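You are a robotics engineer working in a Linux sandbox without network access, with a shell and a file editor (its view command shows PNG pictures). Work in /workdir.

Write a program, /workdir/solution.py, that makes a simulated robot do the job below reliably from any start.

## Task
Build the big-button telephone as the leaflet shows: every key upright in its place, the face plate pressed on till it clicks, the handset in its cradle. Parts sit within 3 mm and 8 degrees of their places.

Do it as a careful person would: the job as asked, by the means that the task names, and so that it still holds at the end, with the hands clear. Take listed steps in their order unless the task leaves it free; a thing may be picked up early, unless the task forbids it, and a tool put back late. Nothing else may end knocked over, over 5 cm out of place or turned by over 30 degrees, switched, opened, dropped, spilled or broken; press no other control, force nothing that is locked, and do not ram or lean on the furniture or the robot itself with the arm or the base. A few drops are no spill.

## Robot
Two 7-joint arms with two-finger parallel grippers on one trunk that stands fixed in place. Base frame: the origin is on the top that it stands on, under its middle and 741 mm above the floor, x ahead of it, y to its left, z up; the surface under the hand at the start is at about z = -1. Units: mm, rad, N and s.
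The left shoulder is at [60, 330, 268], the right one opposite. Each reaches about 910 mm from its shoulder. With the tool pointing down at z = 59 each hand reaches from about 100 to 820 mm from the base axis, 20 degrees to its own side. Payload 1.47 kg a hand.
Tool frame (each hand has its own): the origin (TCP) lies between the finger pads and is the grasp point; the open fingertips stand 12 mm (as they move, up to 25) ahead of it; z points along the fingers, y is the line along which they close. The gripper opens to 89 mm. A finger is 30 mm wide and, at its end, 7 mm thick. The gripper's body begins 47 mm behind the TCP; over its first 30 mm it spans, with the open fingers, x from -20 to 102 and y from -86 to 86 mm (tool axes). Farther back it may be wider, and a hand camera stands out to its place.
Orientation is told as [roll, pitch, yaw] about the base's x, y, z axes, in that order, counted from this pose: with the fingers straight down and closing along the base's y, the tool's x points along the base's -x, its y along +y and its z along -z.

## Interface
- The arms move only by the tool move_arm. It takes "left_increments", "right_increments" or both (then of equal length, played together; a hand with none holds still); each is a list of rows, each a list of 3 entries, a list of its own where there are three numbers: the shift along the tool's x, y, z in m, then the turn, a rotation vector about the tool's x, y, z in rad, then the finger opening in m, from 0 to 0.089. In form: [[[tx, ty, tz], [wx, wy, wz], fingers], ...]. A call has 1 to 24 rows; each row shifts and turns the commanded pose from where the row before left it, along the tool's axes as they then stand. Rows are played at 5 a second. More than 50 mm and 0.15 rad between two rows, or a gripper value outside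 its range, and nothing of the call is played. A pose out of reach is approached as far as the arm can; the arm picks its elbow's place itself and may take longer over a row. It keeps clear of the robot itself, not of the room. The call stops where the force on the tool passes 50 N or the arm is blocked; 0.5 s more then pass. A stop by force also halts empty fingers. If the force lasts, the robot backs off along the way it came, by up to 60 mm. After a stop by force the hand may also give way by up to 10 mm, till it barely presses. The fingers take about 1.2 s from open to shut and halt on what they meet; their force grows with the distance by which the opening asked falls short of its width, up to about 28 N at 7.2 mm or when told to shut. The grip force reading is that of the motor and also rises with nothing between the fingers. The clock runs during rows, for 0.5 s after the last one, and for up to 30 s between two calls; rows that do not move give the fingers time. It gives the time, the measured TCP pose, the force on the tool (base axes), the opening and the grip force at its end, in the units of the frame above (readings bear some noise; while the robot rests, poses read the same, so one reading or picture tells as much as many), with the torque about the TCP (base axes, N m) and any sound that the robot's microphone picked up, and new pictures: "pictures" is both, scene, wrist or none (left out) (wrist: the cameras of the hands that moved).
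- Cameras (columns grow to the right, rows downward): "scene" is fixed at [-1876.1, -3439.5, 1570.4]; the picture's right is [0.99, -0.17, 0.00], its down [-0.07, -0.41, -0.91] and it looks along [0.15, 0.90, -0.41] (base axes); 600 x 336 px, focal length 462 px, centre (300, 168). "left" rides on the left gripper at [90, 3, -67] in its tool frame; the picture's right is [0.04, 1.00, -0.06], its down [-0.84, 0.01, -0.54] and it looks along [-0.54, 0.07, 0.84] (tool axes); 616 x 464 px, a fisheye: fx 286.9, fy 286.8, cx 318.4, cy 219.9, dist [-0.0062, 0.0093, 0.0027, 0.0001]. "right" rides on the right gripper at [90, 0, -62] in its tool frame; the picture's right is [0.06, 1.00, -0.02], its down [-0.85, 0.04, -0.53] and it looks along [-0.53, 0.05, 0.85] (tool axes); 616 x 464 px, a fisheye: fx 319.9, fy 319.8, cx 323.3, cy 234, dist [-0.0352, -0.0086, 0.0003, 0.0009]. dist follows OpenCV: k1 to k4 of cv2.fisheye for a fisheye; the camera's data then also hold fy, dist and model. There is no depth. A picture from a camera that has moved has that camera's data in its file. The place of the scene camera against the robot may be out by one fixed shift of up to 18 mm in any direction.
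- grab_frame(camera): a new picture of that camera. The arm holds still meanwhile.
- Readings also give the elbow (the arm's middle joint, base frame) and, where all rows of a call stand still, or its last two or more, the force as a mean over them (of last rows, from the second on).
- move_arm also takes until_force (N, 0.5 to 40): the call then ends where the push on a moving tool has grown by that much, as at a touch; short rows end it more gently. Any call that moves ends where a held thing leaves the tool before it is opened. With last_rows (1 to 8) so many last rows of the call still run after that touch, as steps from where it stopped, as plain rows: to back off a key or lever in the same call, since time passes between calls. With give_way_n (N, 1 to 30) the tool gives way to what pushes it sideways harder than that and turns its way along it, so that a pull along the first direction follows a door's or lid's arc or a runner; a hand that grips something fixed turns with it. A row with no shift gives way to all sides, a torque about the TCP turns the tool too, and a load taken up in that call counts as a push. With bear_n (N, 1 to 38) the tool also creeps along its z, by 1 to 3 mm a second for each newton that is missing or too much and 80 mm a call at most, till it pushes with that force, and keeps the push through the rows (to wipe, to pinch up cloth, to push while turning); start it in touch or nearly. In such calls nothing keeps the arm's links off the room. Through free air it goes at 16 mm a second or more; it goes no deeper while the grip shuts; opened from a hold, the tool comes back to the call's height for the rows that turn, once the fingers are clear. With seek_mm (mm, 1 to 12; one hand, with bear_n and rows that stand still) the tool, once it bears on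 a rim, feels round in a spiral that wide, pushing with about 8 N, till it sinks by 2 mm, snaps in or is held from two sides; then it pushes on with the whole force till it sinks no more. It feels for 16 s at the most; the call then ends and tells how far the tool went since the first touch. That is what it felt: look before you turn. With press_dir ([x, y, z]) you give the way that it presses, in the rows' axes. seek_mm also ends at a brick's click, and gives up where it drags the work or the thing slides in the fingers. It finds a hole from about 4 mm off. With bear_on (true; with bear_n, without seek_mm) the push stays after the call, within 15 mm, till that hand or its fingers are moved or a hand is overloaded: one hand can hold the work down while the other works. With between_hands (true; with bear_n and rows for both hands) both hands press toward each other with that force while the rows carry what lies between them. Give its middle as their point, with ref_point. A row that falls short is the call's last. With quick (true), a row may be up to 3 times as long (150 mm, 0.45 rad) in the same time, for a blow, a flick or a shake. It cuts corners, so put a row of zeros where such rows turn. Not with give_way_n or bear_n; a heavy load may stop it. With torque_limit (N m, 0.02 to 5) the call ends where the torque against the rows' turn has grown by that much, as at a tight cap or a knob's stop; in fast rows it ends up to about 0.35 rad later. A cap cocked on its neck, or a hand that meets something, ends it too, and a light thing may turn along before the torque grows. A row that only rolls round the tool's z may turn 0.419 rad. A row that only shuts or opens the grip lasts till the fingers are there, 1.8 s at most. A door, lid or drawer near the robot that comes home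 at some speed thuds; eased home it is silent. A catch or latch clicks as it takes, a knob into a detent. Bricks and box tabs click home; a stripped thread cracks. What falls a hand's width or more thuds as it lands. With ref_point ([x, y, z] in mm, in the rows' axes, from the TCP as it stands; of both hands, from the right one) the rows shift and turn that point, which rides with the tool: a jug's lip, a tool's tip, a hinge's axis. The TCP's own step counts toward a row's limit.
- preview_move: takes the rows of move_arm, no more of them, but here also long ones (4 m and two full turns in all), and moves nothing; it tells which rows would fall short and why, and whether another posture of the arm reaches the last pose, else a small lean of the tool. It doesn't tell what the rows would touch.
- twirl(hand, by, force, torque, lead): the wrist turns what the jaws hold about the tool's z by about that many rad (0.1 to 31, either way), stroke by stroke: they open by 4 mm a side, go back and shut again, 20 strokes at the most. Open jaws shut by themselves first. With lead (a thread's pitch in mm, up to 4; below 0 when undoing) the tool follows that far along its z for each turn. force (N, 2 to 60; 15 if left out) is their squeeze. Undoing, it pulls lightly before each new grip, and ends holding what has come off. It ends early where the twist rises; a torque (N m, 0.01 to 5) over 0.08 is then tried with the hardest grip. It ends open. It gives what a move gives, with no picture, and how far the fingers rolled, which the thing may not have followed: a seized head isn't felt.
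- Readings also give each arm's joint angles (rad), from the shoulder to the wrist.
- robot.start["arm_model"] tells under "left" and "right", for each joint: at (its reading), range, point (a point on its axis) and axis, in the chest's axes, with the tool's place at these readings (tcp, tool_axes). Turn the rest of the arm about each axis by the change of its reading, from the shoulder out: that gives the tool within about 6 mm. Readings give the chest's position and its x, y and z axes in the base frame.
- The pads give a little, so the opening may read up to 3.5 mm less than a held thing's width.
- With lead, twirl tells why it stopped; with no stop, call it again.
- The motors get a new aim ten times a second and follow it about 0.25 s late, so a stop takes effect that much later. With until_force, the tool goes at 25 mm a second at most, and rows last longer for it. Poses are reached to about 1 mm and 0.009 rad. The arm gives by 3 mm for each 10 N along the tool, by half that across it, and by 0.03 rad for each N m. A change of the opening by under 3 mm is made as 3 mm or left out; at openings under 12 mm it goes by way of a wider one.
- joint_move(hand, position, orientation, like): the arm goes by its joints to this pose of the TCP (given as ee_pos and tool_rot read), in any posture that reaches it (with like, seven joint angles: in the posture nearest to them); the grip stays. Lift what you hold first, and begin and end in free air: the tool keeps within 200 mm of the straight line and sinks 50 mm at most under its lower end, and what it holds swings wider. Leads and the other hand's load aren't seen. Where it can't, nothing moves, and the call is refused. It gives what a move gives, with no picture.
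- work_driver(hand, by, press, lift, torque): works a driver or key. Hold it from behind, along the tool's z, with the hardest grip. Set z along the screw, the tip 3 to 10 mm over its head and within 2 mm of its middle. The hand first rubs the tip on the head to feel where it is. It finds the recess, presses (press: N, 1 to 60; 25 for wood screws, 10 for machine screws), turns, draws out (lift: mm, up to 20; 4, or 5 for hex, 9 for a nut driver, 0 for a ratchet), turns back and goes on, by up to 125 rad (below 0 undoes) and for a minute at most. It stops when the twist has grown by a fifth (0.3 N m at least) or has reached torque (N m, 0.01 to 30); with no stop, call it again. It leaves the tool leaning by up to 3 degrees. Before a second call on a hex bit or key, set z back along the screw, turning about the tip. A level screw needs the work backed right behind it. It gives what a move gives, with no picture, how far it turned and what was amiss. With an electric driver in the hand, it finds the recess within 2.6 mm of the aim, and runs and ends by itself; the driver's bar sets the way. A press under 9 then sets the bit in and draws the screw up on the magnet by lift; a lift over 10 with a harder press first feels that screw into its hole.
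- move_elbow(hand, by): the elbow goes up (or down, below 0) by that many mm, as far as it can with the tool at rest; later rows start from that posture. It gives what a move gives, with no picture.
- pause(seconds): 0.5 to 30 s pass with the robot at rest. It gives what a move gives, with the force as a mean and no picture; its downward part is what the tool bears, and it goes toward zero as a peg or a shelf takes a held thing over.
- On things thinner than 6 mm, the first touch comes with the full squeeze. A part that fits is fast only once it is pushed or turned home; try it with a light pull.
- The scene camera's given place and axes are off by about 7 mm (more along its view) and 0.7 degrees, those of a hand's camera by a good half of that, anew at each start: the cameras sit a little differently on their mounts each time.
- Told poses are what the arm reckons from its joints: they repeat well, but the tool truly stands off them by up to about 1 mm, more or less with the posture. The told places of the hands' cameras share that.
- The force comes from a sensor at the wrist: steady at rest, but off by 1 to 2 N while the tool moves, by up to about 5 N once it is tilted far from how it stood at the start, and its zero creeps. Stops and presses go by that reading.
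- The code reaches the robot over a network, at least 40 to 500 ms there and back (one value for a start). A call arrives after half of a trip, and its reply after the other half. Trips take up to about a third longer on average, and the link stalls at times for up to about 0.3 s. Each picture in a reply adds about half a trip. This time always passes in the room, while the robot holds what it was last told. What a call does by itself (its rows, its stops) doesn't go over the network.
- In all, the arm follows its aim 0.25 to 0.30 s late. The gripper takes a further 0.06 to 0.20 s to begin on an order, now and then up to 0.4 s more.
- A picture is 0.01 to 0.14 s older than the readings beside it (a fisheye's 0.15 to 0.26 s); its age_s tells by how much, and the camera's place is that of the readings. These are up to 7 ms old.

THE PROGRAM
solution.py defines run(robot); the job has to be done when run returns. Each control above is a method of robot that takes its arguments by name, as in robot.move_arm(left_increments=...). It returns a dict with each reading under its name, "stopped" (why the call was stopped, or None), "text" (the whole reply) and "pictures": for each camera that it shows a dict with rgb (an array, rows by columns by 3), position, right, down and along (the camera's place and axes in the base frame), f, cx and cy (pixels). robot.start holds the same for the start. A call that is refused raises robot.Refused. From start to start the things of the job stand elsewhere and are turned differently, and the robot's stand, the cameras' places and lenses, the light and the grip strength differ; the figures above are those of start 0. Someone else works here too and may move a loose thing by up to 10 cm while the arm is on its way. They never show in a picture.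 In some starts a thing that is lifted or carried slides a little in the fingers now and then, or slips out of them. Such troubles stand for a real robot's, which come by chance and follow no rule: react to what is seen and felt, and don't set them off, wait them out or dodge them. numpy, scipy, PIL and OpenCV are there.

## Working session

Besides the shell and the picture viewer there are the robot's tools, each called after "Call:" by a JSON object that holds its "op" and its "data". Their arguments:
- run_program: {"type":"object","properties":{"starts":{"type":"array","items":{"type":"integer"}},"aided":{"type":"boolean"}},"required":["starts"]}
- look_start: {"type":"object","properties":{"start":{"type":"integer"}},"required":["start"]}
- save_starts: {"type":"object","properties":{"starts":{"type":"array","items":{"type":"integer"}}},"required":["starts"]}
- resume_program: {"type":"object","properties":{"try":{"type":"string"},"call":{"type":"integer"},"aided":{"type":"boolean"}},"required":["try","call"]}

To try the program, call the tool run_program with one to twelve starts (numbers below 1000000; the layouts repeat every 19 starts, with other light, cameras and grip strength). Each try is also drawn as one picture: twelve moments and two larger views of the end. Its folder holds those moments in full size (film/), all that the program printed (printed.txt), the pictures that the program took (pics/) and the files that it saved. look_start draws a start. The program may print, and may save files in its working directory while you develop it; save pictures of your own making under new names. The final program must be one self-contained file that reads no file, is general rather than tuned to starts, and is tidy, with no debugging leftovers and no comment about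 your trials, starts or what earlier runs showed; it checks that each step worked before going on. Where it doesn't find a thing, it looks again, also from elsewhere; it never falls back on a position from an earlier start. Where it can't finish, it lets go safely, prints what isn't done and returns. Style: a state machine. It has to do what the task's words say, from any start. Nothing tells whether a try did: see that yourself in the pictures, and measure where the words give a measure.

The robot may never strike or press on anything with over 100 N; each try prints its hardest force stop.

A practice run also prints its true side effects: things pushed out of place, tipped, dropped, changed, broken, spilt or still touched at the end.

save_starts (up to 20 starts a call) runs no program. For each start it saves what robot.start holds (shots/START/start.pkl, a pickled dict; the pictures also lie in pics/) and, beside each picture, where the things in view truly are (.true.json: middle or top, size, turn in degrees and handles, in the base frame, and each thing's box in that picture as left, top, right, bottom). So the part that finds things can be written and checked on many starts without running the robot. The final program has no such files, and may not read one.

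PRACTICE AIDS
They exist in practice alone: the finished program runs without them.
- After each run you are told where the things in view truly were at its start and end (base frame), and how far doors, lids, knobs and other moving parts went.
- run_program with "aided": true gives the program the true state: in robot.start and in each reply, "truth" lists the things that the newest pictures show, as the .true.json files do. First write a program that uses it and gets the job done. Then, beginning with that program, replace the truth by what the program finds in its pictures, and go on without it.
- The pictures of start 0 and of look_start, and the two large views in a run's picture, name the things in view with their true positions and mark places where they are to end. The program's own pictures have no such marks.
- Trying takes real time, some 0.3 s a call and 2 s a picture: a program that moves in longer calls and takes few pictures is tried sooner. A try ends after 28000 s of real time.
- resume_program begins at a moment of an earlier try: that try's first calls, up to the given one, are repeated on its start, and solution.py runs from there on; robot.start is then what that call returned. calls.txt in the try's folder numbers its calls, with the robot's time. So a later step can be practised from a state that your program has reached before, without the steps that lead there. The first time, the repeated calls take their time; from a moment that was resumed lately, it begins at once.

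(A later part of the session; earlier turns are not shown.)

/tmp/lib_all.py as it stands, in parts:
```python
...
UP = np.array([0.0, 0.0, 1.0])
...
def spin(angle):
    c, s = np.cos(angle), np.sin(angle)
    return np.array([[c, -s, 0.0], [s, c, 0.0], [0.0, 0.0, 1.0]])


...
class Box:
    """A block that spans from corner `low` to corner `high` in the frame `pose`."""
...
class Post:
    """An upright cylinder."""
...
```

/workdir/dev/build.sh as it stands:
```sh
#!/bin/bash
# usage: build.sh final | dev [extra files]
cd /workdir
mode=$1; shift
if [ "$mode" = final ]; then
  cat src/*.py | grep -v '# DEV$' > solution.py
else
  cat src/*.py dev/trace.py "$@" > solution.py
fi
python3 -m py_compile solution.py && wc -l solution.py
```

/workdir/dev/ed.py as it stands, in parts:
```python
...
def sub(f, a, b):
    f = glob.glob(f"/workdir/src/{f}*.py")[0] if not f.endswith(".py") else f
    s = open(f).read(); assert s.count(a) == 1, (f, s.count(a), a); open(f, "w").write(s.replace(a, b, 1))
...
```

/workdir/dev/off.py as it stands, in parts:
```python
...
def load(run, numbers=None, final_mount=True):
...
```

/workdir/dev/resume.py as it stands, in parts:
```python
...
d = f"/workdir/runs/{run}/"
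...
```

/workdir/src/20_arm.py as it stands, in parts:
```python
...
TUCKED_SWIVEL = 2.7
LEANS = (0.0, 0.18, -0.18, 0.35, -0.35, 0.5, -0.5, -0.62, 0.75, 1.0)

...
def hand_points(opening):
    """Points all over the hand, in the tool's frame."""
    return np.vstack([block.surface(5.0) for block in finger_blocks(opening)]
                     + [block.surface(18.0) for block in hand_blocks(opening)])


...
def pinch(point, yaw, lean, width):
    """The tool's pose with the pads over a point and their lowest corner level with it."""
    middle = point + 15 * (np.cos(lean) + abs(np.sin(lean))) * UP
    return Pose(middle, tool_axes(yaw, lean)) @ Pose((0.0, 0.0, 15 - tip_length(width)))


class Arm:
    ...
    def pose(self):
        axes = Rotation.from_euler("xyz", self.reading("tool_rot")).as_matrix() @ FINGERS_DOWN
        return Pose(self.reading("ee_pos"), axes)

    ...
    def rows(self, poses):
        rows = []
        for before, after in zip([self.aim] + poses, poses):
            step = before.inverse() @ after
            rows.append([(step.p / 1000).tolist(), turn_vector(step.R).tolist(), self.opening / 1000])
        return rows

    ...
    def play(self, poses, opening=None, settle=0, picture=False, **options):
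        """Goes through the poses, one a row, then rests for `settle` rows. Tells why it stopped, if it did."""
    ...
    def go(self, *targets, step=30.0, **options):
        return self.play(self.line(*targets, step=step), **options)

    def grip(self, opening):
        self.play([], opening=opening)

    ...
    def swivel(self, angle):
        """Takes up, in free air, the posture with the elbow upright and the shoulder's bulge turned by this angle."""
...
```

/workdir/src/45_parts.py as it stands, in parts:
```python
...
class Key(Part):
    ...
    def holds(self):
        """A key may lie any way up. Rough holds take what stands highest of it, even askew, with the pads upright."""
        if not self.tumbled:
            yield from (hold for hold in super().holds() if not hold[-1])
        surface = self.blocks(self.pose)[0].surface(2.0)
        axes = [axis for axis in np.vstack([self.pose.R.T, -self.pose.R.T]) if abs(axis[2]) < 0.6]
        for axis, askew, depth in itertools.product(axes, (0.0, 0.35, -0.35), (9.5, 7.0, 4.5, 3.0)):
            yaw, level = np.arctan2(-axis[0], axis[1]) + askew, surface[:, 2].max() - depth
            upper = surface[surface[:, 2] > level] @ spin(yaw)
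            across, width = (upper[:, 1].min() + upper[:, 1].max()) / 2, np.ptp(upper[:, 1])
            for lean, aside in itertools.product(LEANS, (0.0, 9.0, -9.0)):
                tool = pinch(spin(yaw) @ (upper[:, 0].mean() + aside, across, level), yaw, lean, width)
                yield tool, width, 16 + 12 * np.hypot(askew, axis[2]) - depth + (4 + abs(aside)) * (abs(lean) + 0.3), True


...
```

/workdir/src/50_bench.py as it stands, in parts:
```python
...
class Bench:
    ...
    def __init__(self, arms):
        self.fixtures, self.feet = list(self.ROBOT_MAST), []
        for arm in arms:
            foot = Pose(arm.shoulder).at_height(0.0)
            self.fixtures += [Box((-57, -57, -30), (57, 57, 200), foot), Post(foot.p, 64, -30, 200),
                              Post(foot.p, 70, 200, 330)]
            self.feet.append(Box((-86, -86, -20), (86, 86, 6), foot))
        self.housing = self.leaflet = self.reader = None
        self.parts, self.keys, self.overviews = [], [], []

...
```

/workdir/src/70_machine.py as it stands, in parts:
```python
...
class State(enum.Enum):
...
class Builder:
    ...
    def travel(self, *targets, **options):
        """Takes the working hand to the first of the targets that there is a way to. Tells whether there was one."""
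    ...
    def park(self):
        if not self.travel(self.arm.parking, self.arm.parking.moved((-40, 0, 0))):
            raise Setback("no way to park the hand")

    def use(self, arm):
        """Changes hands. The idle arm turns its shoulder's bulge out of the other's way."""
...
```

```bash
cd /workdir && cat dev/trace.py && cat dev/resume.py && cat dev/short.sh && cat dev/x6.py && cut -c1-260 runs/023_start25/printed.txt | tail -70
```

```text
# DEV-ONLY tracing
import pickle, time, sys, io, base64, zlib
np.set_printoptions(precision=2, suppress=True, linewidth=220)
_N = [0]; _T0 = time.time(); TRUTH = {}; FRESH = {}; CALLS = [0]; STOP_AT = None
TRUE_NAME = dict(zip(["key " + c for c in "123456789*0#"], [n + " keycap" for n in "one two three four five six seven eight nine star zero hash".split()]))
TRUE_NAME.update({"circuit board": "telephone circuit board", "speaker": "speaker capsule", "display": "display module", "face plate": "face plate", "handset": "cordless handset"})
def trace(*a): print("   ", *a)
def _truth(r):
    if r.get("pictures"):
        FRESH.clear()
        for t in r.get("truth") or []: TRUTH[t["name"]] = FRESH[t["name"]] = t
def trace_error(part, pose):
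    t = FRESH.get(TRUE_NAME[part.name])
    if not t or "yaw" not in t: return ""
    return "TRUE-est %s yaw %.0f tilt %.0f" % ((t["centre"] - pose(part.size * (0, 0, .5))).round(1), np.degrees(wrap(np.radians(t["yaw"]) - pose.yaw)), t["tilt"])
def trace_move(arm, now, options):
    r = arm.reply; _truth(r); e = arm.pose.p - now[-1].p
    extra = [l for l in r["text"].split("\n") if not l.startswith(("time", "left_", "right_", "chest", "stopped", "left joints", "right joints"))]
    print("      mv", arm.side[0], "t%.1f" % r["time"], "n%d" % len(now), arm.pose.p, "rot", np.degrees(arm.reading("tool_rot")).round(1), "e", e.round(1), "F", arm.force, "w", arm.width, r[arm.side + "_grip_force"],
          "q", arm.reading("joint angles").round(1), {k: v for k, v in options.items() if k not in ("pictures", "press_dir")} or "", r["stopped"] or "", extra or "")
def trace_view(v):
    r = v.arm.reply; _truth(r)
    d = dict(picture={k: x for k, x in r["pictures"][v.arm.side].items() if k != "rgb"}, png=cv2.imencode(".png", np.asarray(r["pictures"][v.arm.side]["rgb"]))[1], side=v.arm.side,
             tool=(v.tool.p, v.tool.R), width=v.opening, mount=(v.arm.mount_error.p, v.arm.mount_error.R), truth=dict(TRUTH), time=r["time"])
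    pickle.dump(d, open("w%03d.pkl" % _N[0], "wb")); v.number = _N[0]; print("      view", _N[0], trace_rest(v.arm)); _N[0] += 1
    return v
REST = False
def trace_rest(arm):
    if not REST: return ""
    r = arm.robot.pause(seconds=0.5)
    return "rest %s %s" % (np.subtract(r[arm.side + "_ee_pos"], arm.reading("ee_pos")), np.degrees(np.subtract(r[arm.side + "_tool_rot"], arm.reading("tool_rot"))))
def _p(P): return None if P is None else (P.p.tolist(), P.R.tolist())
def snapshot(b, state):
    B = b.bench; g = b.grasp
    return dict(state=state.value, arm=b.arms.index(b.arm), arms=[(_p(a.aim), a.opening, _p(a.mount_error), _p(a.camera_in_tool), a.shoulder.tolist()) for a in b.arms],
                housing=(_p(B.housing.pose), float(B.housing.scale)), leaflet=(_p(B.fixtures[-1].pose), B.fixtures[-1].half.tolist()),
                parts=[(_p(p.pose), float(p.certainty), p.seated) for p in B.parts], part=B.parts.index(b.part) if b.part else None, holding=bool(b.holding), target=_p(b.target),
                grasp=g and (_p(g.held), float(g.width), float(g.opening)), last_seen=None if b.last_seen is None else (b.suspect if state is State.LOCATE else b.last_seen).tolist())
def restore(b, d):
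    P = lambda x: None if x is None else Pose(*x); B = b.bench
    for a, (aim, o, m, c, s) in zip(b.arms, d["arms"]): a.aim, a.opening, a.mount_error, a.camera_in_tool = P(aim), o, P(m), P(c)
    b.robot.start["pictures"] = {}
    b.arm = b.arms[d["arm"]]; B.housing = Housing(P(d["housing"][0]), d["housing"][1]); B.lay_out()
    h = np.array(d["leaflet"][1]); B.leaflet = Box(-h, h, P(d["leaflet"][0])); B.fixtures.append(B.leaflet)
    for p, (pose, c, s) in zip(B.parts, d["parts"]): p.pose, p.certainty, p.seated = P(pose), c, s
    b.part = None if d["part"] is None else B.parts[d["part"]]; b.holding = d["holding"]; b.target = P(d["target"])
    b.last_seen = b.suspect = None if d["last_seen"] is None else np.array(d["last_seen"])
    if d["grasp"] and b.part: b.grasp = Grasp(b.arm, b.part, P(d["grasp"][0]), d["grasp"][1], False)
    return State(d["state"])
def trace_state(b, state):
    t = max(a.reply["time"] for a in b.arms)
    print("##", state.value, b.part.name if b.part else "", "t%.1f cpu %.0f real %.0f" % (t, time.process_time(), time.time() - _T0))
    if b.bench.parts: open("states.txt", "a").write(repr((t, snapshot(b, state))) + "\n")
    try: return HOOK(b, state)
    except (Setback, b.robot.Refused) as e: return b.recover(state, e)
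def fake_start(robot):
    pic = dict(rgb=np.zeros((4, 4, 3)), f=1, cx=0, cy=0, dist=[0] * 4, right=[1, 0, 0], down=[0, 1, 0], along=[0, 0, 1], position=[0, 0, 0])
    robot.start["pictures"] = dict(left=pic, right=pic)
    robot.start.setdefault("arm_model", {s: dict(point=[0, [60, y, 0]]) for s, y in (("left", 330), ("right", -330))})
def HOOK(b, state): return state
def run(robot):
    _truth(robot.start)
    sys.stdout = open("log.txt", "w")
    try: MAIN(robot)
    except Exception:
        import traceback; traceback.print_exc(file=sys.stdout); print("CRASH", traceback.format_exc()[-300:], file=sys.__stdout__)
    finally:
        pickle.dump(dict(truth=TRUTH), open("end.pkl", "wb")); sys.stdout.flush(); sys.stdout = sys.__stdout__
def MAIN(robot): Builder(robot).run()
#!/usr/bin/env python3
"""resume.py RUN 'state part' [occurrence] [extra.py] : builds a dev solution that resumes there; prints the call number"""
import sys, re, subprocess
run, what = sys.argv[1:3]; occ = int(sys.argv[3]) if len(sys.argv) > 3 else 0; extra = sys.argv[4:]
d = f"/workdir/runs/{run}/"
lines = [l for l in open(d + "log.txt") if l.startswith("## ") and not l.startswith("## survey")]
snaps = open(d + "states.txt").read().splitlines()
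i = [k for k, l in enumerate(lines) if l.startswith("## " + what + " t")][occ]
t, snap = eval(snaps[i].replace("np.float64", ""))
calls = [l for l in open(d + "calls.txt")]
open("/tmp/resume_main.py", "w").write(f"\nSNAP = {snap!r}\ndef MAIN(robot):\n    fake_start(robot)\n    b = Builder(robot); b.run(restore(b, SNAP))\n")
subprocess.run(["/workdir/dev/build.sh", "dev", "/tmp/resume_main.py"] + extra)
print(lines[i].strip()); print("".join(l[:90].rstrip() + "\n" for l in calls if any(abs(float(x) - t) < .16 for x in re.findall(r"\d+\.\d+", l[:40])[:1])))
#!/bin/bash
# short.sh RUN 'state part' lines [occ]: compact log segment
awk -v pat="## $2 t" -v n=$3 -v occ=${4:-1} 'index($0,pat)==1{c++} c>=occ{print}' /workdir/runs/$1/log.txt | sed -E 's/ +/ /g; s/ e \[[^]]*\]//; s/preview (.)[a-z]* hand would fall short: row [0-9, ]*\(row ([0-9]+): ([^;]*);.*/pv \1 row \2 \3/; s/ cpu .*//' | uniq -c | sed -E 's/^ *1 //' | head -$3 | cut -c1-${5:-170}

def HOOK(b, state):
    col = np.array([60., -330, 0]); out = open("probe.txt", "w")
    for arm in b.arms:
        b.use(arm)
        for az, z, dyaw, lean, op in [(37, 45, 180, l, o) for l in (0, -.18, -.35, -.62) for o in (0, 38, 89)] + [(37, 45, 205, -.35, 38), (37, 45, 225, -.35, 33), (37, 45, 155, -.35, 38), (37, 45, 135, -.35, 33), (37, 90, 180, -.35, 38), (37, 45, 0, .75, 38), (37, 45, 0, 1., 38), (80, 25, 180, -.35, 38), (80, 45, 180, -.35, 38)]:
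            if arm.side == "right" and (op == 89 or op == 0 or az == 80): continue
            u = spin(np.radians(az))[:, 0]; P = lambda r, z=z: Pose(col + r * u + z * UP, tool_axes(np.radians(az + dyaw), lean))
            try:
                if arm.elbow_swing > 1.0: b.park(); arm.swivel(0.)
                if not b.travel(P(175, max(z, 55)), opening=op, settle=4): print(arm.side, az, z, dyaw, lean, op, "no way", file=out); continue
                pv = None
                for r in range(140, 70, -3):
                    t = b.robot.preview_move(**{arm.side + "_increments": arm.rows([P(140, max(z, 45)), P(r)])})["text"]
                    if "fall short" in t: pv = r; break
                    ok = t
                why = arm.play([P(160, max(z, 50)), P(148, max(z, 45)), P(140, max(z, 45))] + [P(r) for r in range(137, 76, -3)], until_force=6.)
                r = norm((arm.pose.p - col)[:2]); pts = arm.pose(hand_points(op)); d = norm((pts - col)[:, :2], axis=1)
                print(arm.side[0], az, z, dyaw, lean, op, "preview fails at", pv, "reached %.0f nearest %.0f at" % (r, d.min()), hand_points(op)[d.argmin()].round(), (why or "")[:60], file=out)
                arm.go(P(175, max(z, 55)), step=10.)
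            except Setback as e: print(arm.side, az, z, dyaw, lean, op, str(e)[:70], file=out)
    print(ok, file=out); out.close(); b.park()
    return State.DONE
```

```bash
cd /workdir && dev/short.sh 023_start25 'inspect key #' 90 1 200; cat runs/022_start25/probe.txt | cut -c1-200
```

```text
## inspect key # t103.0
## search key # t103.0
 mv r t106.0 n10 [363.8 -74.9 131.5] rot [-0.1 20. 16.4] F [ 0. -0.7 -0.2] w 88.4 0.0 q [ 0.7 0.1 -0. 2.1 0.1 1.2 -2.9] 
 view 0 
 mv r t116.9 n8 [526.2 -57.9 131.5] rot [-0.2 20.2 5.4] F [-0.1 -0.5 -0.4] w 88.4 0.0 q [ 0.6 0.6 -0.1 1.5 0.2 1.4 -2.8] 
 view 1 
 mv r t124.7 n11 [ 517.9 -342.6 131.8] rot [ 0.1 20.1 -25.8] F [-0.3 0.1 -0.4] w 88.4 0.0 q [ 0.2 0.3 -0.4 1.9 0.2 1.3 -2.9] 
 view 2 
 mv r t128.9 n8 [ 347.2 -353. 131.6] rot [ 0.1 20. -26.3] F [-0.1 -0.3 -0.4] w 88.4 0.0 q [ 0.3 -0.2 -0.4 2.5 0. 1.2 -2.8] 
 view 3 
 mv r t135.0 n11 [ 206.7 -116. 131.5] rot [-0.1 19.9 34.5] F [-0.2 -0.7 -0.3] w 88.4 0.1 q [ 0.8 -0.3 0. 2.6 0.1 1.2 -2.9] 
 view 4 
 note key # (137.0, -268.6, -2.2) yaw -100.2 tilt 1.9 0.98
## inspect key # t135.0
 mv r t143.8 n24 [ 437.8 -389. 299.1] rot [ 0.1 -3.1 -149.3] F [ 0. 0. -0.4] w 88.4 0.1 q [-0.1 -0.3 -0.1 2.1 -0.1 1.3 -0.6] 
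 mv r t145.3 n4 [ 480.6 -439.5 330.4] rot [ 0. 0. 179.7] F [-0.1 -0.3 -0.6] w 88.4 0.1 q [-0.2 -0.2 -0.1 1.9 -0. 1.4 -0.2] 
 mv r t149.2 n1 [ 480.5 -439.5 330.8] rot [ -0.2 0.2 179.8] F [-0.2 -0.1 -0.8] w 88.4 0.0 q [ 2.2 0.2 -2.6 1.9 0.1 1.4 -0.3] {'swivel': 2.7} 
 mv l t155.4 n24 [275.2 -88.6 143.7] rot [11. 10.6 -3.3] F [ 0.2 -0.3 0.1] w 88.8 0.0 q [ 1.9 0.5 -1. 1.9 0.4 1.3 -2.5] 
 mv l t157.9 n9 [ 209.1 -257.3 83.5] rot [ 0.1 20.1 -49.9] F [0. 0. 0.1] w 88.4 0.0 q [ 1.6 1. -0.6 1. 0.6 1.6 -3. ] 
 view 5 
 note key # (136.5, -272.2, -7.1) yaw -99.3 tilt 2.2 0.99
## pick key # t157.9
      5  pv l row 23 the arm would meet the robot's body
      4  pv l row 24 the arm would meet the robot's body
      4  pv l row 23 the arm would meet the robot's body
      2  pv l row 24 the arm would meet the robot's body
      2  pv l row 23 the arm would meet the robot's body
 pv l row 24 the arm would meet the robot's body
      3  pv l row 23 the arm would meet the robot's body
      3  pv l row 24 the arm would meet the robot's body
      3  pv l row 23 the arm would meet the robot's body
      3  pv l row 24 the arm would meet the robot's body
key #, pick: no way to take it
## regroup key # t157.9
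## inspect key # t157.9
 mv l t171.8 n24 [429.9 310.9 283.8] rot [ 0. -3.6 133.9] F [ 0.1 -0.3 0.4] w 88.8 0.0 q [ 2.2 0.6 -2.3 2.2 0.4 1.4 -1.1] 
 mv l t173.8 n6 [480.7 440.6 330. ] rot [ -0.1 0. 179.9] F [-0.3 0.3 0. ] w 88.8 0.2 q [ 1.7 0.3 -2.2 1.9 0.3 1.4 -0.5] 
 mv l t175.2 n1 [480.8 440.6 330.3] rot [ -0.1 0. 179.9] F [0.1 0.2 0.4] w 88.8 0.0 q [ 2.2 0.2 -2.6 1.9 0.1 1.4 -0.3] {'swivel': 2.7} 
 mv r t179.0 n1 [ 480.4 -439.3 330.9] rot [ -0.1 0. 179.6] F [-0.4 -0.1 -0.2] w 88.4 0.0 q [-0.2 -0.2 -0. 1.9 -0. 1.4 -0.2] {'swivel': 0.0} 
 mv r t184.7 n24 [ 229.4 -241.1 76. ] rot [ 0.3 19.8 -16.3] F [ 0. -0.5 -0.1] w 88.4 0.0 q [ 0.5 -0.5 -0.2 3. 0.1 1. -2.6] 
 mv r t185.6 n1 [ 229.5 -241.1 76. ] rot [ 0.3 19.8 -16.3] F [-0.2 -0.6 -0.2] w 88.4 0.0 q [ 0.5 -0.5 -0.2 3. 0.1 1. -2.6] 
 view 6 
 note key # (137.3, -271.6, -5.7) yaw -98.1 tilt 1.4 0.98
## pick key # t185.6
      6  pv r row 24 the arm would meet the robot's body
 pv r row 7 the arm would meet the robot's body
 pv r row 16 the arm would meet the robot's body
 pv r row 24 the arm would meet the robot's body
 mv r t193.5 n24 [ 155.9 -267.8 80.9] rot [ -5.7 -27.1 -156.8] F [-0.1 -0.6 -0.4] w 46.0 0.0 q [ 0.1 -0.7 0.4 3. 0.3 1.3 -0.2] stopped in row 22 (right hand): the arm was blocked (arm near the robot's
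key #, pick: stopped in row 22 (right hand): the arm was blocked (arm near the robot's body); the commanded pose is now the measured one
## regroup key # t193.5
## inspect key # t193.5
 mv r t199.8 n22 [ 230.5 -240.6 77.4] rot [ 0. 20. -16.7] F [-0.2 -0.3 -0.1] w 88.8 0.0 q [ 0.5 -0.5 -0.2 2.9 0.1 1. -2.6] ['stops so far: 1']
 view 7 
 note key # (137.1, -271.4, -6.1) yaw -99.0 tilt 1.2 0.97
## pick key # t199.8
 mv r t206.8 n24 [ 157.7 -266.4 82.6] rot [ -9. -32.8 -154.1] F [-0.3 -0.6 -0.2] w 45.6 0.1 q [ 0.1 -0.5 0.3 2.9 0.3 1.3 -0.2] stopped in row 22 (right hand): the arm was blocked (arm near the robot's
key #, pick: stopped in row 22 (right hand): the arm was blocked (arm near the robot's body); the commanded pose is now the measured one
## regroup key # t206.8
## inspect key # t206.8
 mv r t213.2 n22 [ 229.5 -239.9 77. ] rot [ -0.3 19.9 -16.8] F [-0.4 -0.4 -0.2] w 88.8 0.1 q [ 0.5 -0.5 -0.2 2.9 0.1 1. -2.6] ['stops so far: 2']
 view 8 
 note key # (137.6, -271.4, -5.7) yaw -99.0 tilt 1.1 0.98
## pick key # t213.2
      3  pv r row 24 the arm would meet the robot's body
 pv r row 7 the arm would meet the robot's body
 pv r row 16 the arm would meet the robot's body
 pv r row 24 the arm would meet the robot's body
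      2  pv r row 22 the arm would meet the robot's body
 pv r row 23 the arm would meet the robot's body
      3  pv r row 24 the arm would meet the robot's body
 mv r t222.7 n24 [ 156.1 -267.1 81.8] rot [ -7. -33.9 -157.2] F [-0.2 -1. -0.3] w 47.2 0.0 q [ 0.1 -0.5 0.3 2.9 0.2 1.3 -0.2] stopped in row 23 (right hand): the arm was blocked (arm near the robot's 
key #, pick: stopped in row 23 (right hand): the arm was blocked (arm near the robot's body); the commanded pose is now the measured one
## regroup key # t222.7
## inspect key # t222.7
 mv r t227.5 n13 [ 480.4 -440.2 330.5] rot [ 0. -0.1 -179.9] F [-0.3 -0.1 -0.3] w 47.2 0.1 q [-0.3 -0.2 0. 1.9 0. 1.4 -0.3] ['stops so far: 3']
 mv r t231.3 n1 [ 480.3 -440.3 330.8] rot [ 0.2 0. -179.9] F [ 0.2 -0.3 -0.6] w 47.2 0.0 q [ 2.2 0.2 -2.6 1.9 0.1 1.4 -0.3] {'swivel': 2.7} ['stops so far: 3']
 mv l t235.0 n1 [480.7 440.8 330.2] rot [ 0. -0.1 179.7] F [ 0.1 -0.2 0.1] w 88.8 0.0 q [-0.2 -0.2 -0. 1.9 -0. 1.4 -0.3] {'swivel': 0.0} ['stops so far: 3']
 mv l t240.7 n24 [277.6 -91.5 139.4] rot [11.3 10.2 -3. ] F [ 0.3 -0.3 0. ] w 88.4 0.0 q [ 0.6 0.4 0.5 1.9 -0.1 1.2 -2. ] ['stops so far: 3']
 mv l t243.2 n9 [ 213.3 -260.6 78.8] rot [ 0.4 19.9 -49.9] F [ 0.1 -0.1 -0.2] w 88.4 0.0 q [ 1. 1. 0.6 1. -0.3 1.5 -2.6] ['stops so far: 3']
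 view 9 
 note key # (136.4, -272.1, -8.0) yaw -99.4 tilt 2.5 0.98
## pick key # t243.2
      8  pv l row 23 the arm would meet the robot's body
      4  pv l row 24 the arm would meet the robot's body
      6  pv l row 23 the arm would meet the robot's body
 pv l row 24 the arm would meet the robot's body
 pv l row 23 the arm would meet the robot's body
      4  pv l row 24 the arm would meet the robot's body
      6  pv l row 23 the arm would meet the robot's body
l 37 45 180 0 0 preview fails at 122 reached 124 nearest 83 at [ -42.    8. -120.] the arm fell short
l 37 45 180 0 38 preview fails at 122 reached 124 nearest 83 at [ -42.   -8. -290.] the arm fell short
l 37 45 180 0 89 preview fails at 122 reached 125 nearest 83 at [ -42.    8. -120.] the arm fell short
l 37 45 180 -0.18 0 preview fails at 104 reached 109 nearest 89 at [ -42.   -8. -120.] the arm fell short
l 37 45 180 -0.18 38 preview fails at 104 reached 108 nearest 90 at [ -42.    8. -120.] the arm fell short
l 37 45 180 -0.18 89 preview fails at 104 reached 109 nearest 90 at [ -42.    8. -120.] the arm fell short
l 37 45 180 -0.35 0 preview fails at 98 reached 102 nearest 79 at [-15.   0.  24.] 
l 37 45 180 -0.35 38 preview fails at 95 reached 101 nearest 81 at [-15. -19.  24.] 
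l 37 45 180 -0.35 89 preview fails at 89 reached 93 nearest 87 at [-15. -44.  12.] 
l 37 45 180 -0.62 0 preview fails at 101 reached 108 nearest 82 at [-15.   0.  24.] 
l 37 45 180 -0.62 38 preview fails at 104 reached 108 nearest 84 at [-15. -19.  24.] 
l 37 45 180 -0.62 89 preview fails at 86 reached 91 nearest 84 at [-15.  44.  12.] 
l 37 45 205 -0.35 38 preview fails at 101 reached 106 nearest 76 at [-15. -26.  24.] the arm fell short
l 37 45 225 -0.35 33 preview fails at 107 reached 111 nearest 73 at [-16. -72. -28.] 
l 37 45 155 -0.35 38 preview fails at 104 reached 110 nearest 80 at [-15.  26.  24.] the arm fell short
l 37 45 135 -0.35 33 preview fails at 107 reached 112 nearest 74 at [-16.  72. -28.] 
l 37 90 180 -0.35 38 preview fails at 98 reached 104 nearest 84 at [-15.  19.  24.] 
l 37 45 0 0.75 38 preview fails at 104 reached 109 nearest 63 at [106.   0. -47.] 
l 37 45 0 1.0 38 preview fails at 104 reached 110 nearest 83 at [ 15. -19.  24.] 
l 80 25 180 -0.35 38 preview fails at 83 reached 88 nearest 68 at [-15. -19.  24.] 
l 80 45 180 -0.35 38 preview fails at 86 reached 91 nearest 72 at [-15. -19.  24.] 
r 37 45 180 0 38 preview fails at 140 reached 171 nearest 130 at [ -42.    8. -120.] the arm fell short
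r 37 45 180 -0.18 38 preview fails at 119 reached 120 nearest 100 at [ -42.    8. -120.] the arm fell short
r 37 45 180 -0.35 38 preview fails at 98 reached 101 nearest 81 at [-15.  19.  24.] 
r 37 45 180 -0.62 38 preview fails at 104 reached 108 nearest 84 at [-15.  19.  24.] 
r 37 45 205 -0.35 38 preview fails at 104 reached 106 nearest 76 at [-15. -26.  24.] the arm fell short
r 37 45 225 -0.35 33 preview fails at 107 reached 111 nearest 73 at [-16. -72. -28.] 
r 37 45 155 -0.35 38 preview fails at 107 reached 111 nearest 81 at [-15.  26.  24.] the arm fell short
r 37 45 135 -0.35 33 preview fails at 110 reached 112 nearest 74 at [-16.  72. -28.] 
r 37 90 180 -0.35 38 preview fails at 98 reached 104 nearest 84 at [-15. -19.  24.] 
r 37 45 0 0.75 38 preview fails at 104 reached 109 nearest 63 at [106.   0. -47.] 
r 37 45 0 1.0 38 preview fails at 104 reached 110 nearest 84 at [ 15. -19.  24.] 
every row is in reach
```

```bash
cd /workdir && cat > dev/x7.py <<'EOF'

def HOOK(b, state):
    col = np.array([60., -330, 0]); out = open("probe.txt", "w"); key = np.array([136.5, -272., 0])
    for arm in b.arms:
        b.use(arm)
        for yaw, lean, op in [(y, l, 36) for y in (171, 191, 211) for l in (-.18, -.27, -.35, -.5)] + [(261, -.35, 28), (241, -.35, 30), (-9, .75, 36), (11, .75, 36)]:
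            if arm.side == "right" and lean in (-.18, .75): continue
            u = spin(np.radians(yaw))[:, 0] * (-1 if lean < 0 else 1); P = lambda r, z=14: pinch(key + r * u + z * UP, np.radians(yaw), lean, op)
            try:
                if arm.elbow_swing > 1.0: b.park(); arm.swivel(0.)
                if not b.travel(P(70, 40), opening=89, settle=6): print(arm.side, yaw, lean, op, "no way", file=out); continue
                res = []
                for mode in range(3):
                    if mode == 1: arm.opening = op
                    if mode == 2: arm.grip(op)
                    pv = None
                    for r in range(30, -12, -3):
                        t = b.robot.preview_move(**{arm.side + "_increments": arm.rows([P(45), P(r)])})["text"]
                        if "fall short" in t: pv = r; break
                    res.append(pv)
                why = arm.play([P(60, 30), P(50, 20), P(40)] + [P(r) for r in range(37, -12, -3)], until_force=6.)
                pts = arm.pose(hand_points(op)); d = abs((pts - col)[:, :2]).max(1)
                print(arm.side[0], yaw, lean, op, "preview fails at", res, "reached", (arm.pose.p - P(0).p).round(), "nearest %.0f at" % d.min(), hand_points(op)[d.argmin()].round(), (pts - col)[d.argmin()].round(), (why or "")[:60], file=out)
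                arm.go(P(70, 40), step=10.)
            except Setback as e: print(arm.side, yaw, lean, op, str(e)[:70], file=out)
    out.close(); b.park()
    return State.DONE
EOF
python3 dev/resume.py 021_start25 'inspect key #' 0 dev/x7.py; ls runs/023_start25/pics | head -20
```

```text
2090 solution.py
## inspect key # t103.0 cpu 23 real 167
45 103.0 s move_arm

061_right.json
061_right.png
063_right.json
063_right.png
066_right.json
066_right.png
069_right.json
069_right.png
071_right.json
071_right.png
074_right.json
074_right.png
083_left.json
083_left.png
125_right.json
125_right.png
140_right.json
140_right.png
146_right.json
146_right.png
```

Call:
{"op": "resume_program", "data": {"try": "021_start25", "call": 45, "aided": true}}

```text
start 25: the program ran to its end; ended at 614 s after 767 calls; force stops 0; side effects: none; picture: runs/024_start25/film.png
truly, at the start (base frame, mm): telephone circuit board middle [484.0, -220.0, 10.0], turned -141.0 degrees; display module middle [376.0, -427.0, 7.0], turned -103.0 degrees; speaker capsule middle [433.0, 262.0, 4.0], turned -108.0 degrees; one keycap middle [331.0, -169.0, 5.0], turned 71.0 degrees; two keycap middle [456.0, 95.0, 5.0], turned 52.0 degrees; three keycap middle [226.0, -317.0, 5.0], turned -153.0 degrees; four keycap middle [199.0, -258.0, -2.0], turned 42.0 degrees; five keycap middle [443.0, -408.0, 5.0], turned 137.0 degrees; six keycap middle [335.0, -231.0, 5.0], turned 55.0 degrees; seven keycap middle [299.0, -425.0, 5.0], turned 79.0 degrees; eight keycap middle [518.0, -425.0, 5.0], turned 128.0 degrees; nine keycap middle [273.0, -224.0, 5.0], turned -146.0 degrees; star keycap middle [223.0, -129.0, 5.0], turned 32.0 degrees; zero keycap middle [389.0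, -144.0, 5.0], turned 132.0 degrees; hash keycap middle [136.0, -272.0, -2.0], turned -99.0 degrees; cordless handset middle [314.0, 410.0, 16.0], turned -117.0 degrees
truly, at the end (base frame, mm): telephone circuit board middle [484.0, -220.0, 10.0], turned -141.0 degrees; display module middle [376.0, -427.0, 7.0], turned -103.0 degrees; speaker capsule middle [433.0, 262.0, 4.0], turned -108.0 degrees; one keycap middle [331.0, -169.0, 5.0], turned 71.0 degrees; two keycap middle [456.0, 95.0, 5.0], turned 52.0 degrees; three keycap middle [226.0, -317.0, 5.0], turned -153.0 degrees; four keycap middle [199.0, -258.0, -2.0], turned 42.0 degrees; five keycap middle [443.0, -408.0, 5.0], turned 137.0 degrees; six keycap middle [335.0, -231.0, 5.0], turned 55.0 degrees; seven keycap middle [299.0, -425.0, 5.0], turned 79.0 degrees; eight keycap middle [518.0, -425.0, 5.0], turned 128.0 degrees; nine keycap middle [273.0, -224.0, 5.0], turned -146.0 degrees; star keycap middle [224.0, -129.0, 5.0], turned 32.0 degrees; zero keycap middle [389.0, -144.0, 5.0], turned 132.0 degrees; hash keycap middle [136.0, -272.0, -2.0], turned -99.0 degrees; cordless handset middle [314.0, 410.0, 16.0], turned -117.0 degrees
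```

```bash
cd /workdir && cat runs/024_start25/probe.txt
```

```text
l 171 -0.18 36 preview fails at [27, 27, 18] reached [20. -2. -0.] nearest 71 at [-32.  60. -77.] [ 71.  -1. 121.] the arm fell short
l 171 -0.27 36 preview fails at [27, 27, 15] reached [19. -3. -0.] nearest 74 at [-15.  25.  24.] [74. 33. 22.] the arm fell short
l 171 -0.35 36 preview fails at [27, 27, 15] reached [20. -3.  1.] nearest 73 at [-15.  25.  24.] [73. 33. 25.] the arm fell short
l 171 -0.5 36 preview fails at [27, 27, 18] reached [21. -3. -0.] nearest 73 at [-15.  25.  24.] [73. 34. 28.] the arm fell short
l 191 -0.18 36 preview fails at [12, 12, 12] reached [16.  3.  0.] nearest 73 at [ -42.   -8. -120.] [ 73.  66. 166.] the arm fell short
l 191 -0.27 36 preview fails at [9, 9, 6] reached [10.  2. -1.] nearest 72 at [-15.  18.  24.] [72. 39. 22.] the arm fell short
l 191 -0.35 36 preview fails at [9, 9, 6] reached [11.  2.  0.] nearest 72 at [-15.  18.  24.] [72. 39. 24.] the arm fell short
l 191 -0.5 36 preview fails at [9, 9, 9] reached [12.  2. -0.] nearest 72 at [-15.  18.  24.] [72. 39. 28.] the arm fell short
l 211 -0.18 36 preview fails at [9, 9, 9] reached [11.  6.  1.] nearest 69 at [ -42.   -8. -120.] [ 69.  62. 167.] the arm fell short
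l 211 -0.27 36 preview fails at [0, 0, 0] reached [ 4.  3. -0.] nearest 67 at [-15. -18.  24.] [55. 67. 21.] the arm fell short
l 211 -0.35 36 preview fails at [-6, -6, 0] reached [ 3.  1. -0.] nearest 65 at [-15. -18.  24.] [54. 65. 24.] the arm fell short
l 211 -0.5 36 preview fails at [-6, -6, 0] reached [4. 2. 0.] nearest 65 at [-15. -18.  24.] [54. 65. 28.] the arm fell short
l 261 -0.35 28 preview fails at [12, 12, 6] reached [ 2. 11.  0.] nearest 55 at [-15. -21.  24.] [55. 53. 25.] the arm fell short
l 241 -0.35 30 preview fails at [-3, -3, 0] reached [2. 4. 0.] nearest 54 at [-15. -18.  24.] [53. 54. 25.] the arm fell short
left -9 0.75 36 no way
l 11 0.75 36 preview fails at [6, 6, 12] reached [16.  3.  1.] nearest 54 at [106.   0. -47.] [ 54.  54. 149.] the arm fell short
r 171 -0.27 36 preview fails at [27, 27, 21] reached [24. -4. -1.] nearest 78 at [-15.  25.  24.] [78. 32. 21.] the arm fell short
r 171 -0.35 36 preview fails at [27, 27, 18] reached [20. -4.  0.] nearest 74 at [-15.  25.  24.] [74. 32. 24.] the arm fell short
r 171 -0.5 36 preview fails at [27, 27, 21] reached [23. -4.  0.] nearest 75 at [-15.  25.  24.] [75. 32. 29.] the arm fell short
r 191 -0.27 36 preview fails at [12, 12, 9] reached [10.  2.  0.] nearest 71 at [-15.  18.  24.] [71. 39. 22.] the arm fell short
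r 191 -0.35 36 preview fails at [12, 12, 9] reached [11.  2. -0.] nearest 72 at [-15.  18.  24.] [72. 38. 24.] the arm fell short
r 191 -0.5 36 preview fails at [9, 9, 9] reached [13.  3. -0.] nearest 73 at [-15.  18.  24.] [73. 40. 28.] the arm fell short
r 211 -0.27 36 preview fails at [3, 3, 3] reached [4. 2. 1.] nearest 66 at [-15. -18.  24.] [56. 66. 22.] the arm fell short
r 211 -0.35 36 preview fails at [-6, -6, 0] reached [ 2.  2. -1.] nearest 66 at [-15. -18.  24.] [53. 66. 24.] the arm fell short
r 211 -0.5 36 preview fails at [-6, -6, 0] reached [5. 3. 1.] nearest 66 at [-15. -18.  24.] [55. 66. 29.] the arm fell short
r 261 -0.35 28 preview fails at [12, 12, 9] reached [ 2. 11. -0.] nearest 54 at [-15. -21.  24.] [54. 53. 24.] the arm fell short
r 241 -0.35 30 preview fails at [-3, -3, 0] reached [ 3.  3. -0.] nearest 55 at [-15. -18.  24.] [55. 53. 24.] the arm fell short
```

View /workdir/runs/023_start25/pics/083_left.png

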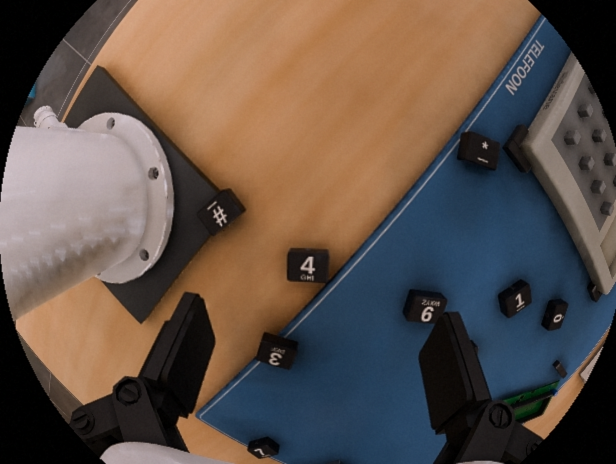

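```bash
cd /workdir && python3 - <<'EOF'
import pickle,glob,numpy as np
np.set_printoptions(precision=1,suppress=True,linewidth=200)
t,s=eval(open('runs/021_start25/states.txt').readline().replace("np.float64",""))
print([a[4] for a in s['arms']])
for f in sorted(glob.glob('shots/*/start.pkl'))[:8]:
    d=pickle.load(open(f,'rb'))
    print(f,d['chest position'],np.array(d['arm_model']['right']['point'][:2]).ravel(),np.array(d['arm_model']['left']['point'][:2]).ravel())
EOF
cat src/30_vision.py | head -80
```

```text
[[60.0, 330.0, 268.1], [60.0, -330.0, 268.1]]
shots/0/start.pkl [0.0, 0.1, 268.1] [  60. -330.    0.   60. -330.    0.] [ 60. 330.   0.  60. 330.   0.]
shots/1/start.pkl [-0.1, 0.1, 267.8] [  60. -330.    0.   60. -330.    0.] [ 60. 330.   0.  60. 330.   0.]
shots/10/start.pkl [-0.2, 0.0, 267.9] [  60. -330.    0.   60. -330.    0.] [ 60. 330.   0.  60. 330.   0.]
shots/1005/start.pkl [0.0, -0.1, 268.0] [  60. -330.    0.   60. -330.    0.] [ 60. 330.   0.  60. 330.   0.]
shots/11/start.pkl [-0.1, -0.0, 268.0] [  60. -330.    0.   60. -330.    0.] [ 60. 330.   0.  60. 330.   0.]
shots/12/start.pkl [0.1, 0.1, 268.1] [  60. -330.    0.   60. -330.    0.] [ 60. 330.   0.  60. 330.   0.]
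shots/13/start.pkl [0.0, -0.1, 268.1] [  60. -330.    0.   60. -330.    0.] [ 60. 330.   0.  60. 330.   0.]
shots/14/start.pkl [-0.1, 0.0, 268.1] [  60. -330.    0.   60. -330.    0.] [ 60. 330.   0.  60. 330.   0.]

# --------------------------------------------------------------------------- pictures

class View:
    """One picture of a hand's fisheye camera, with the place that it was taken from."""

    def __init__(self, arm):
        picture = arm.reply["pictures"][arm.side]
        self.arm, self.tool, self.opening = arm, arm.pose, arm.width
        self.rgb = cv2.GaussianBlur(np.asarray(picture["rgb"], np.float32), (0, 0), 0.6)
        self.focal = np.array([picture["f"], picture.get("fy", picture["f"])])
        self.centre = np.array([picture["cx"], picture["cy"]])
        self.distortion = np.array(picture["dist"])
        axes = np.column_stack([picture["right"], picture["down"], picture["along"]])
        self.told = Pose(picture["position"], Rotation.from_matrix(axes).as_matrix())

    @property
    def camera(self):
        return self.told @ self.arm.mount_error

    def project(self, points, camera=None):
        local = (camera or self.camera).local(points)
        aside = norm(local[..., :2], axis=-1) + 1e-9
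        angle = np.arctan2(aside, local[..., 2])
        bent = angle * np.polyval(np.r_[self.distortion[::-1], 1.0], np.minimum(angle, 1.3) ** 2)
        return self.centre + self.focal * local[..., :2] * (bent / aside)[..., None]

    def sees(self, points, blocks=()):
        """Tells for each point whether it is in the picture and hidden by neither the hand nor the blocks."""
        pixels, eye = self.project(points), self.camera.p
        seen = ((pixels > 3) & (pixels < np.array(self.rgb.shape[1::-1]) - 4)).all(-1)
        seen &= norm(pixels - self.centre, axis=-1) < 0.48 * self.rgb.shape[1]
        rays = self.tool.local(points) - self.tool.local(eye)
        near_hand = seen & (rays[..., 0] < -0.55 * rays[..., 2])
        hand = [block.placed(self.tool) for block in finger_blocks(self.opening) + hand_blocks(self.opening)[:-3]]
        seen[near_hand] = ~np.any([block.hides(eye, points[near_hand], 1.0) for block in hand], axis=0)
        for block in blocks:
            seen &= ~block.hides(eye, points)
        return seen

    def sample(self, pixels):
        pixels = pixels.astype(np.float32)
        return cv2.remap(self.rgb, pixels[..., 0], pixels[..., 1], cv2.INTER_CUBIC, borderMode=cv2.BORDER_REPLICATE)

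    def colours(self, points):
        points = np.asarray(points, float)
        return self.sample(self.project(points.reshape(-1, *points.shape[-2:]))).reshape(points.shape)

    def grid_on(self, plane, spacing):
        """Points in a frame's xy plane, as far round the camera as it sees them steeply enough."""
        x, y, height = plane.local(self.camera.p)
        return plane_grid(plane @ Pose((x, y, 0)), 1.15 * height, 1.15 * height, spacing)

    def pixels_per_mm(self, point):
        return self.focal[0] / norm(point - self.camera.p)


def plane_grid(pose, half_x, half_y, spacing):
    """Points in the xy plane of a frame; rows run along its y, columns along its x."""
    x, y = np.meshgrid(*(spacing * np.arange(-round(half / spacing), round(half / spacing) + 1)
                         for half in (half_x, half_y)))
    return pose(np.stack([x, y, np.zeros_like(x)], -1))


# An edge model has a row for each sample: its point, its tangent, a direction across the
# edge, and the change of colour that is expected in that direction (zero for any change).
LIGHTER = np.ones(3) / 3
DARKER = -LIGHTER
LESS_GREEN = np.array([0.3, -0.8, 0.5])
LESS_YELLOW = np.array([0.15, -1.2, 1.05])
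LESS_BLUE = np.array([0.0, 0.5, -0.8])
ANY_CHANGE = np.zeros(3)


def straight_edge(start, end, across, change, spacing, margin=2.5):
    start, end = np.array(start, float), np.array(end, float)
    length = norm(end - start)
    tangent = (end - start) / length
    along = np.linspace(margin, length - margin, max(3, round(length / spacing)))
    return np.hstack([start + along[:, None] * tangent, np.tile(np.r_[tangent, across, change], (len(along), 1))])
```

```bash
cd /workdir && cat dev/t_plan.py dev/ed.py; python3 - <<'EOF'
import json,glob,numpy as np
seen=set()
for f in sorted(glob.glob('/workdir/shots/*/pics/*scene*.true.json'),key=lambda f:int(f.split('/')[3])):
    d=json.load(open(f)); n=int(f.split('/')[3])
    for t in (d if isinstance(d,list) else d.get('things',d.get('truth'))):
        c=np.array(t.get('centre',t.get('middle',[999,0,0])))
        for s in (1,-1,0):
            v=(c[:2]-(60*abs(s),330*s))
            if np.hypot(*v)<135 and ('key' in t['name'] or 'spea' in t['name'] or 'disp' in t['name']): print(n,n%19,t['name'],s,v.round(),round(np.hypot(*v)))
EOF
```

```text
"""grasps for every part at its true start pose"""
import sys; sys.path.insert(0, "/workdir/dev")
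from off import *
for run in sys.argv[1:]:
    S = steps(run); B, _ = bench_of(S[0]["snap"]); T = pickle.load(open(f"/workdir/runs/{run}/w008.pkl", "rb"))["truth"]
    T = {**pickle.load(open(f"/workdir/runs/{run}/end.pkl", "rb"))["truth"], **T}
    arms = [FakeArm("left"), FakeArm("right")]
    for a, s in zip(arms, S[0]["snap"]["arms"]): a.twist_now = lambda: 0.0; a.camera_in_tool = Pose(*s[3])
    for p in B.parts: p.pose = true_pose(T[TRUE_NAME[p.name]]).raised(-p.size[2] / 2)
    P = Planner(B)
    for p in B.parts:
        t0 = time.time(); G = list(itertools.islice(P.grasps(p, arms, arms[0]), 8))
        if not G or abs(G[0].lean) > .1 or G[0].rough:
            print(run, p.name, p.pose, "%.1fs" % (time.time() - t0))
            for g in G: print("    ", g.arm.side[0], "lean %.2f rough %d w %.1f open %d twist %d views %d left %.2f" % (g.lean, g.rough, g.width, g.opening, np.degrees(g.arm.twist(g.tool_for(p.pose))), len(list(P.viewpoints(g))), (g.resting_tool @ g.held).tilt), g.tool_for(p.pose))
        p.seated = True
import glob
def sub(f, a, b):
    f = glob.glob(f"/workdir/src/{f}*.py")[0] if not f.endswith(".py") else f
    s = open(f).read(); assert s.count(a) == 1, (f, s.count(a), a); open(f, "w").write(s.replace(a, b, 1))
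def between(f, a, b, new):
    """replaces from the start of a up to the start of b"""
    f = glob.glob(f"/workdir/src/{f}*.py")[0] if not f.endswith(".py") else f
    s = open(f).read(); i = s.index(a); j = s.index(b, i + 1) if b else len(s); open(f, "w").write(s[:i] + new + s[j:])
1 1 one keycap -1 [119.  45.] 127
3 3 zero keycap -1 [102.  86.] 133
5 5 hash keycap -1 [ 72. 105.] 127
6 6 hash keycap -1 [76. 58.] 96
11 11 hash keycap -1 [124.  12.] 125
12 12 four keycap -1 [109.  40.] 116
12 12 hash keycap -1 [69. 94.] 117
16 16 hash keycap -1 [128.  14.] 129
17 17 nine keycap 0 [78. 32.] 84
18 18 nine keycap 0 [125.  15.] 126
20 1 one keycap -1 [119.  45.] 127
24 5 hash keycap -1 [ 72. 105.] 127
27 8 nine keycap 0 [ 82. -44.] 93
43 5 nine keycap 0 [60. 81.] 101
43 5 hash keycap -1 [ 72. 105.] 127
62 5 four keycap -1 [-11. 123.] 123
62 5 nine keycap 0 [60. 81.] 101
62 5 hash keycap -1 [ 72. 105.] 127
1005 17 nine keycap 0 [78. 32.] 84
```

```bash
cd /workdir && export OMP_NUM_THREADS=1 OPENBLAS_NUM_THREADS=1 && PYTHONPATH=dev python3 - <<'EOF'
from ed import *
sub("50","""            self.fixtures += [Box((-57, -57, -30), (57, 57, 200), foot), Post(foot.p, 64, -30, 200),
                              Post(foot.p, 70, 200, 330)]
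""","""            self.fixtures.append(Post(foot.p, 77, -30, 330))
""")
sub("45","(9.5, 7.0, 4.5, 3.0)","(11.5, 9.5, 7.0, 4.5, 3.0)")
sub("20","LEANS = (0.0, 0.18, -0.18, 0.35, -0.35, 0.5, -0.5, -0.62, 0.75, 1.0)","LEANS = (0.0, 0.18, -0.18, 0.35, -0.27, -0.38, 0.5, -0.5, -0.62, 0.75, 1.0)")
EOF
ls runs | tr '\n' ' '; python3 dev/t_plan.py 021_start25 021_start5 021_start36 2>&1 | cut -c1-200
```

```text
002_start1 003_start5 004_start5 006_start5 007_start5 008_start13 008_start7 009_start13 010_start13 011_start13 012_start18 012_start2 012_start5 013_start15 013_start17 013_start4 013_start6 013_start8 013_start9 014_start0 014_start1 014_start10 014_start11 014_start12 014_start14 014_start16 014_start17 014_start3 014_start6 014_start7 014_start8 015_start17 016_start19 016_start22 016_start25 016_start29 016_start30 016_start31 016_start35 016_start36 017_start25 018_start29 018_start31 018_start7 019_start29 019_start7 020_start25 020_start29 020_start36 020_start5 020_start7 021_start25 021_start36 021_start5 022_start25 023_start25 024_start25 021_start25 key # (136.0, -272.0, -8.5) yaw -99.0 tilt 0.0 1.3s
021_start5 key # (127.0, -225.0, -8.9) yaw 44.0 tilt 0.0 0.3s
     l lean -0.18 rough 0 w 19.8 open 36 twist 123 views 3 left 0.00 (128.2, -223.8, 25.5) yaw -136.0 tilt 169.7
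     l lean -0.18 rough 1 w 19.7 open 36 twist 123 views 3 left 0.00 (128.2, -223.8, 20.3) yaw -136.0 tilt 169.7
     l lean -0.27 rough 1 w 19.7 open 36 twist 121 views 3 left 0.00 (128.9, -223.2, 21.2) yaw -136.0 tilt 164.5
     l lean -0.38 rough 1 w 19.7 open 36 twist 118 views 3 left 0.00 (129.6, -222.5, 21.9) yaw -136.0 tilt 158.2
     l lean -0.50 rough 1 w 19.7 open 36 twist 115 views 3 left 0.00 (130.3, -221.8, 22.2) yaw -136.0 tilt 151.4
     l lean -0.62 rough 1 w 19.7 open 36 twist 112 views 3 left 0.00 (131.1, -221.1, 22.2) yaw -136.0 tilt 144.5
     l lean 0.75 rough 1 w 19.7 open 36 twist -69 views 4 left 0.00 (131.8, -220.4, 21.7) yaw 44.0 tilt 137.0
     r lean -0.50 rough 1 w 19.7 open 36 twist -6 views 3 left 0.00 (130.3, -221.8, 22.2) yaw -136.0 tilt 151.4
021_start36 key 9 (78.0, 32.0, -4.7) yaw 78.0 tilt 0.0 0.5s
     l lean -0.62 rough 1 w 26.4 open 42 twist 51 views 3 left 0.00 (83.4, 30.8, 25.9) yaw 168.0 tilt 144.5
     r lean -0.62 rough 1 w 26.4 open 42 twist -75 views 3 left 0.00 (83.4, 30.8, 25.9) yaw 168.0 tilt 144.5
     l lean -0.62 rough 1 w 26.4 open 42 twist 51 views 3 left 0.00 (83.4, 30.8, 27.9) yaw 168.0 tilt 144.5
     l lean 1.00 rough 1 w 26.4 open 42 twist -135 views 1 left 0.00 (85.9, 30.3, 23.1) yaw -12.0 tilt 122.7
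     l lean -0.38 rough 1 w 31.4 open 47 twist 76 views 4 left 0.00 (81.4, 32.5, 25.3) yaw -171.9 tilt 158.2
     r lean 1.00 rough 1 w 26.4 open 42 twist 113 views 2 left 0.00 (85.9, 30.3, 23.1) yaw -12.0 tilt 122.7
     r lean -0.62 rough 1 w 26.4 open 42 twist -75 views 3 left 0.00 (83.4, 30.8, 27.9) yaw 168.0 tilt 144.5
     l lean -0.50 rough 1 w 31.4 open 47 twist 71 views 4 left 0.00 (82.4, 32.6, 25.7) yaw -171.9 tilt 151.4
```

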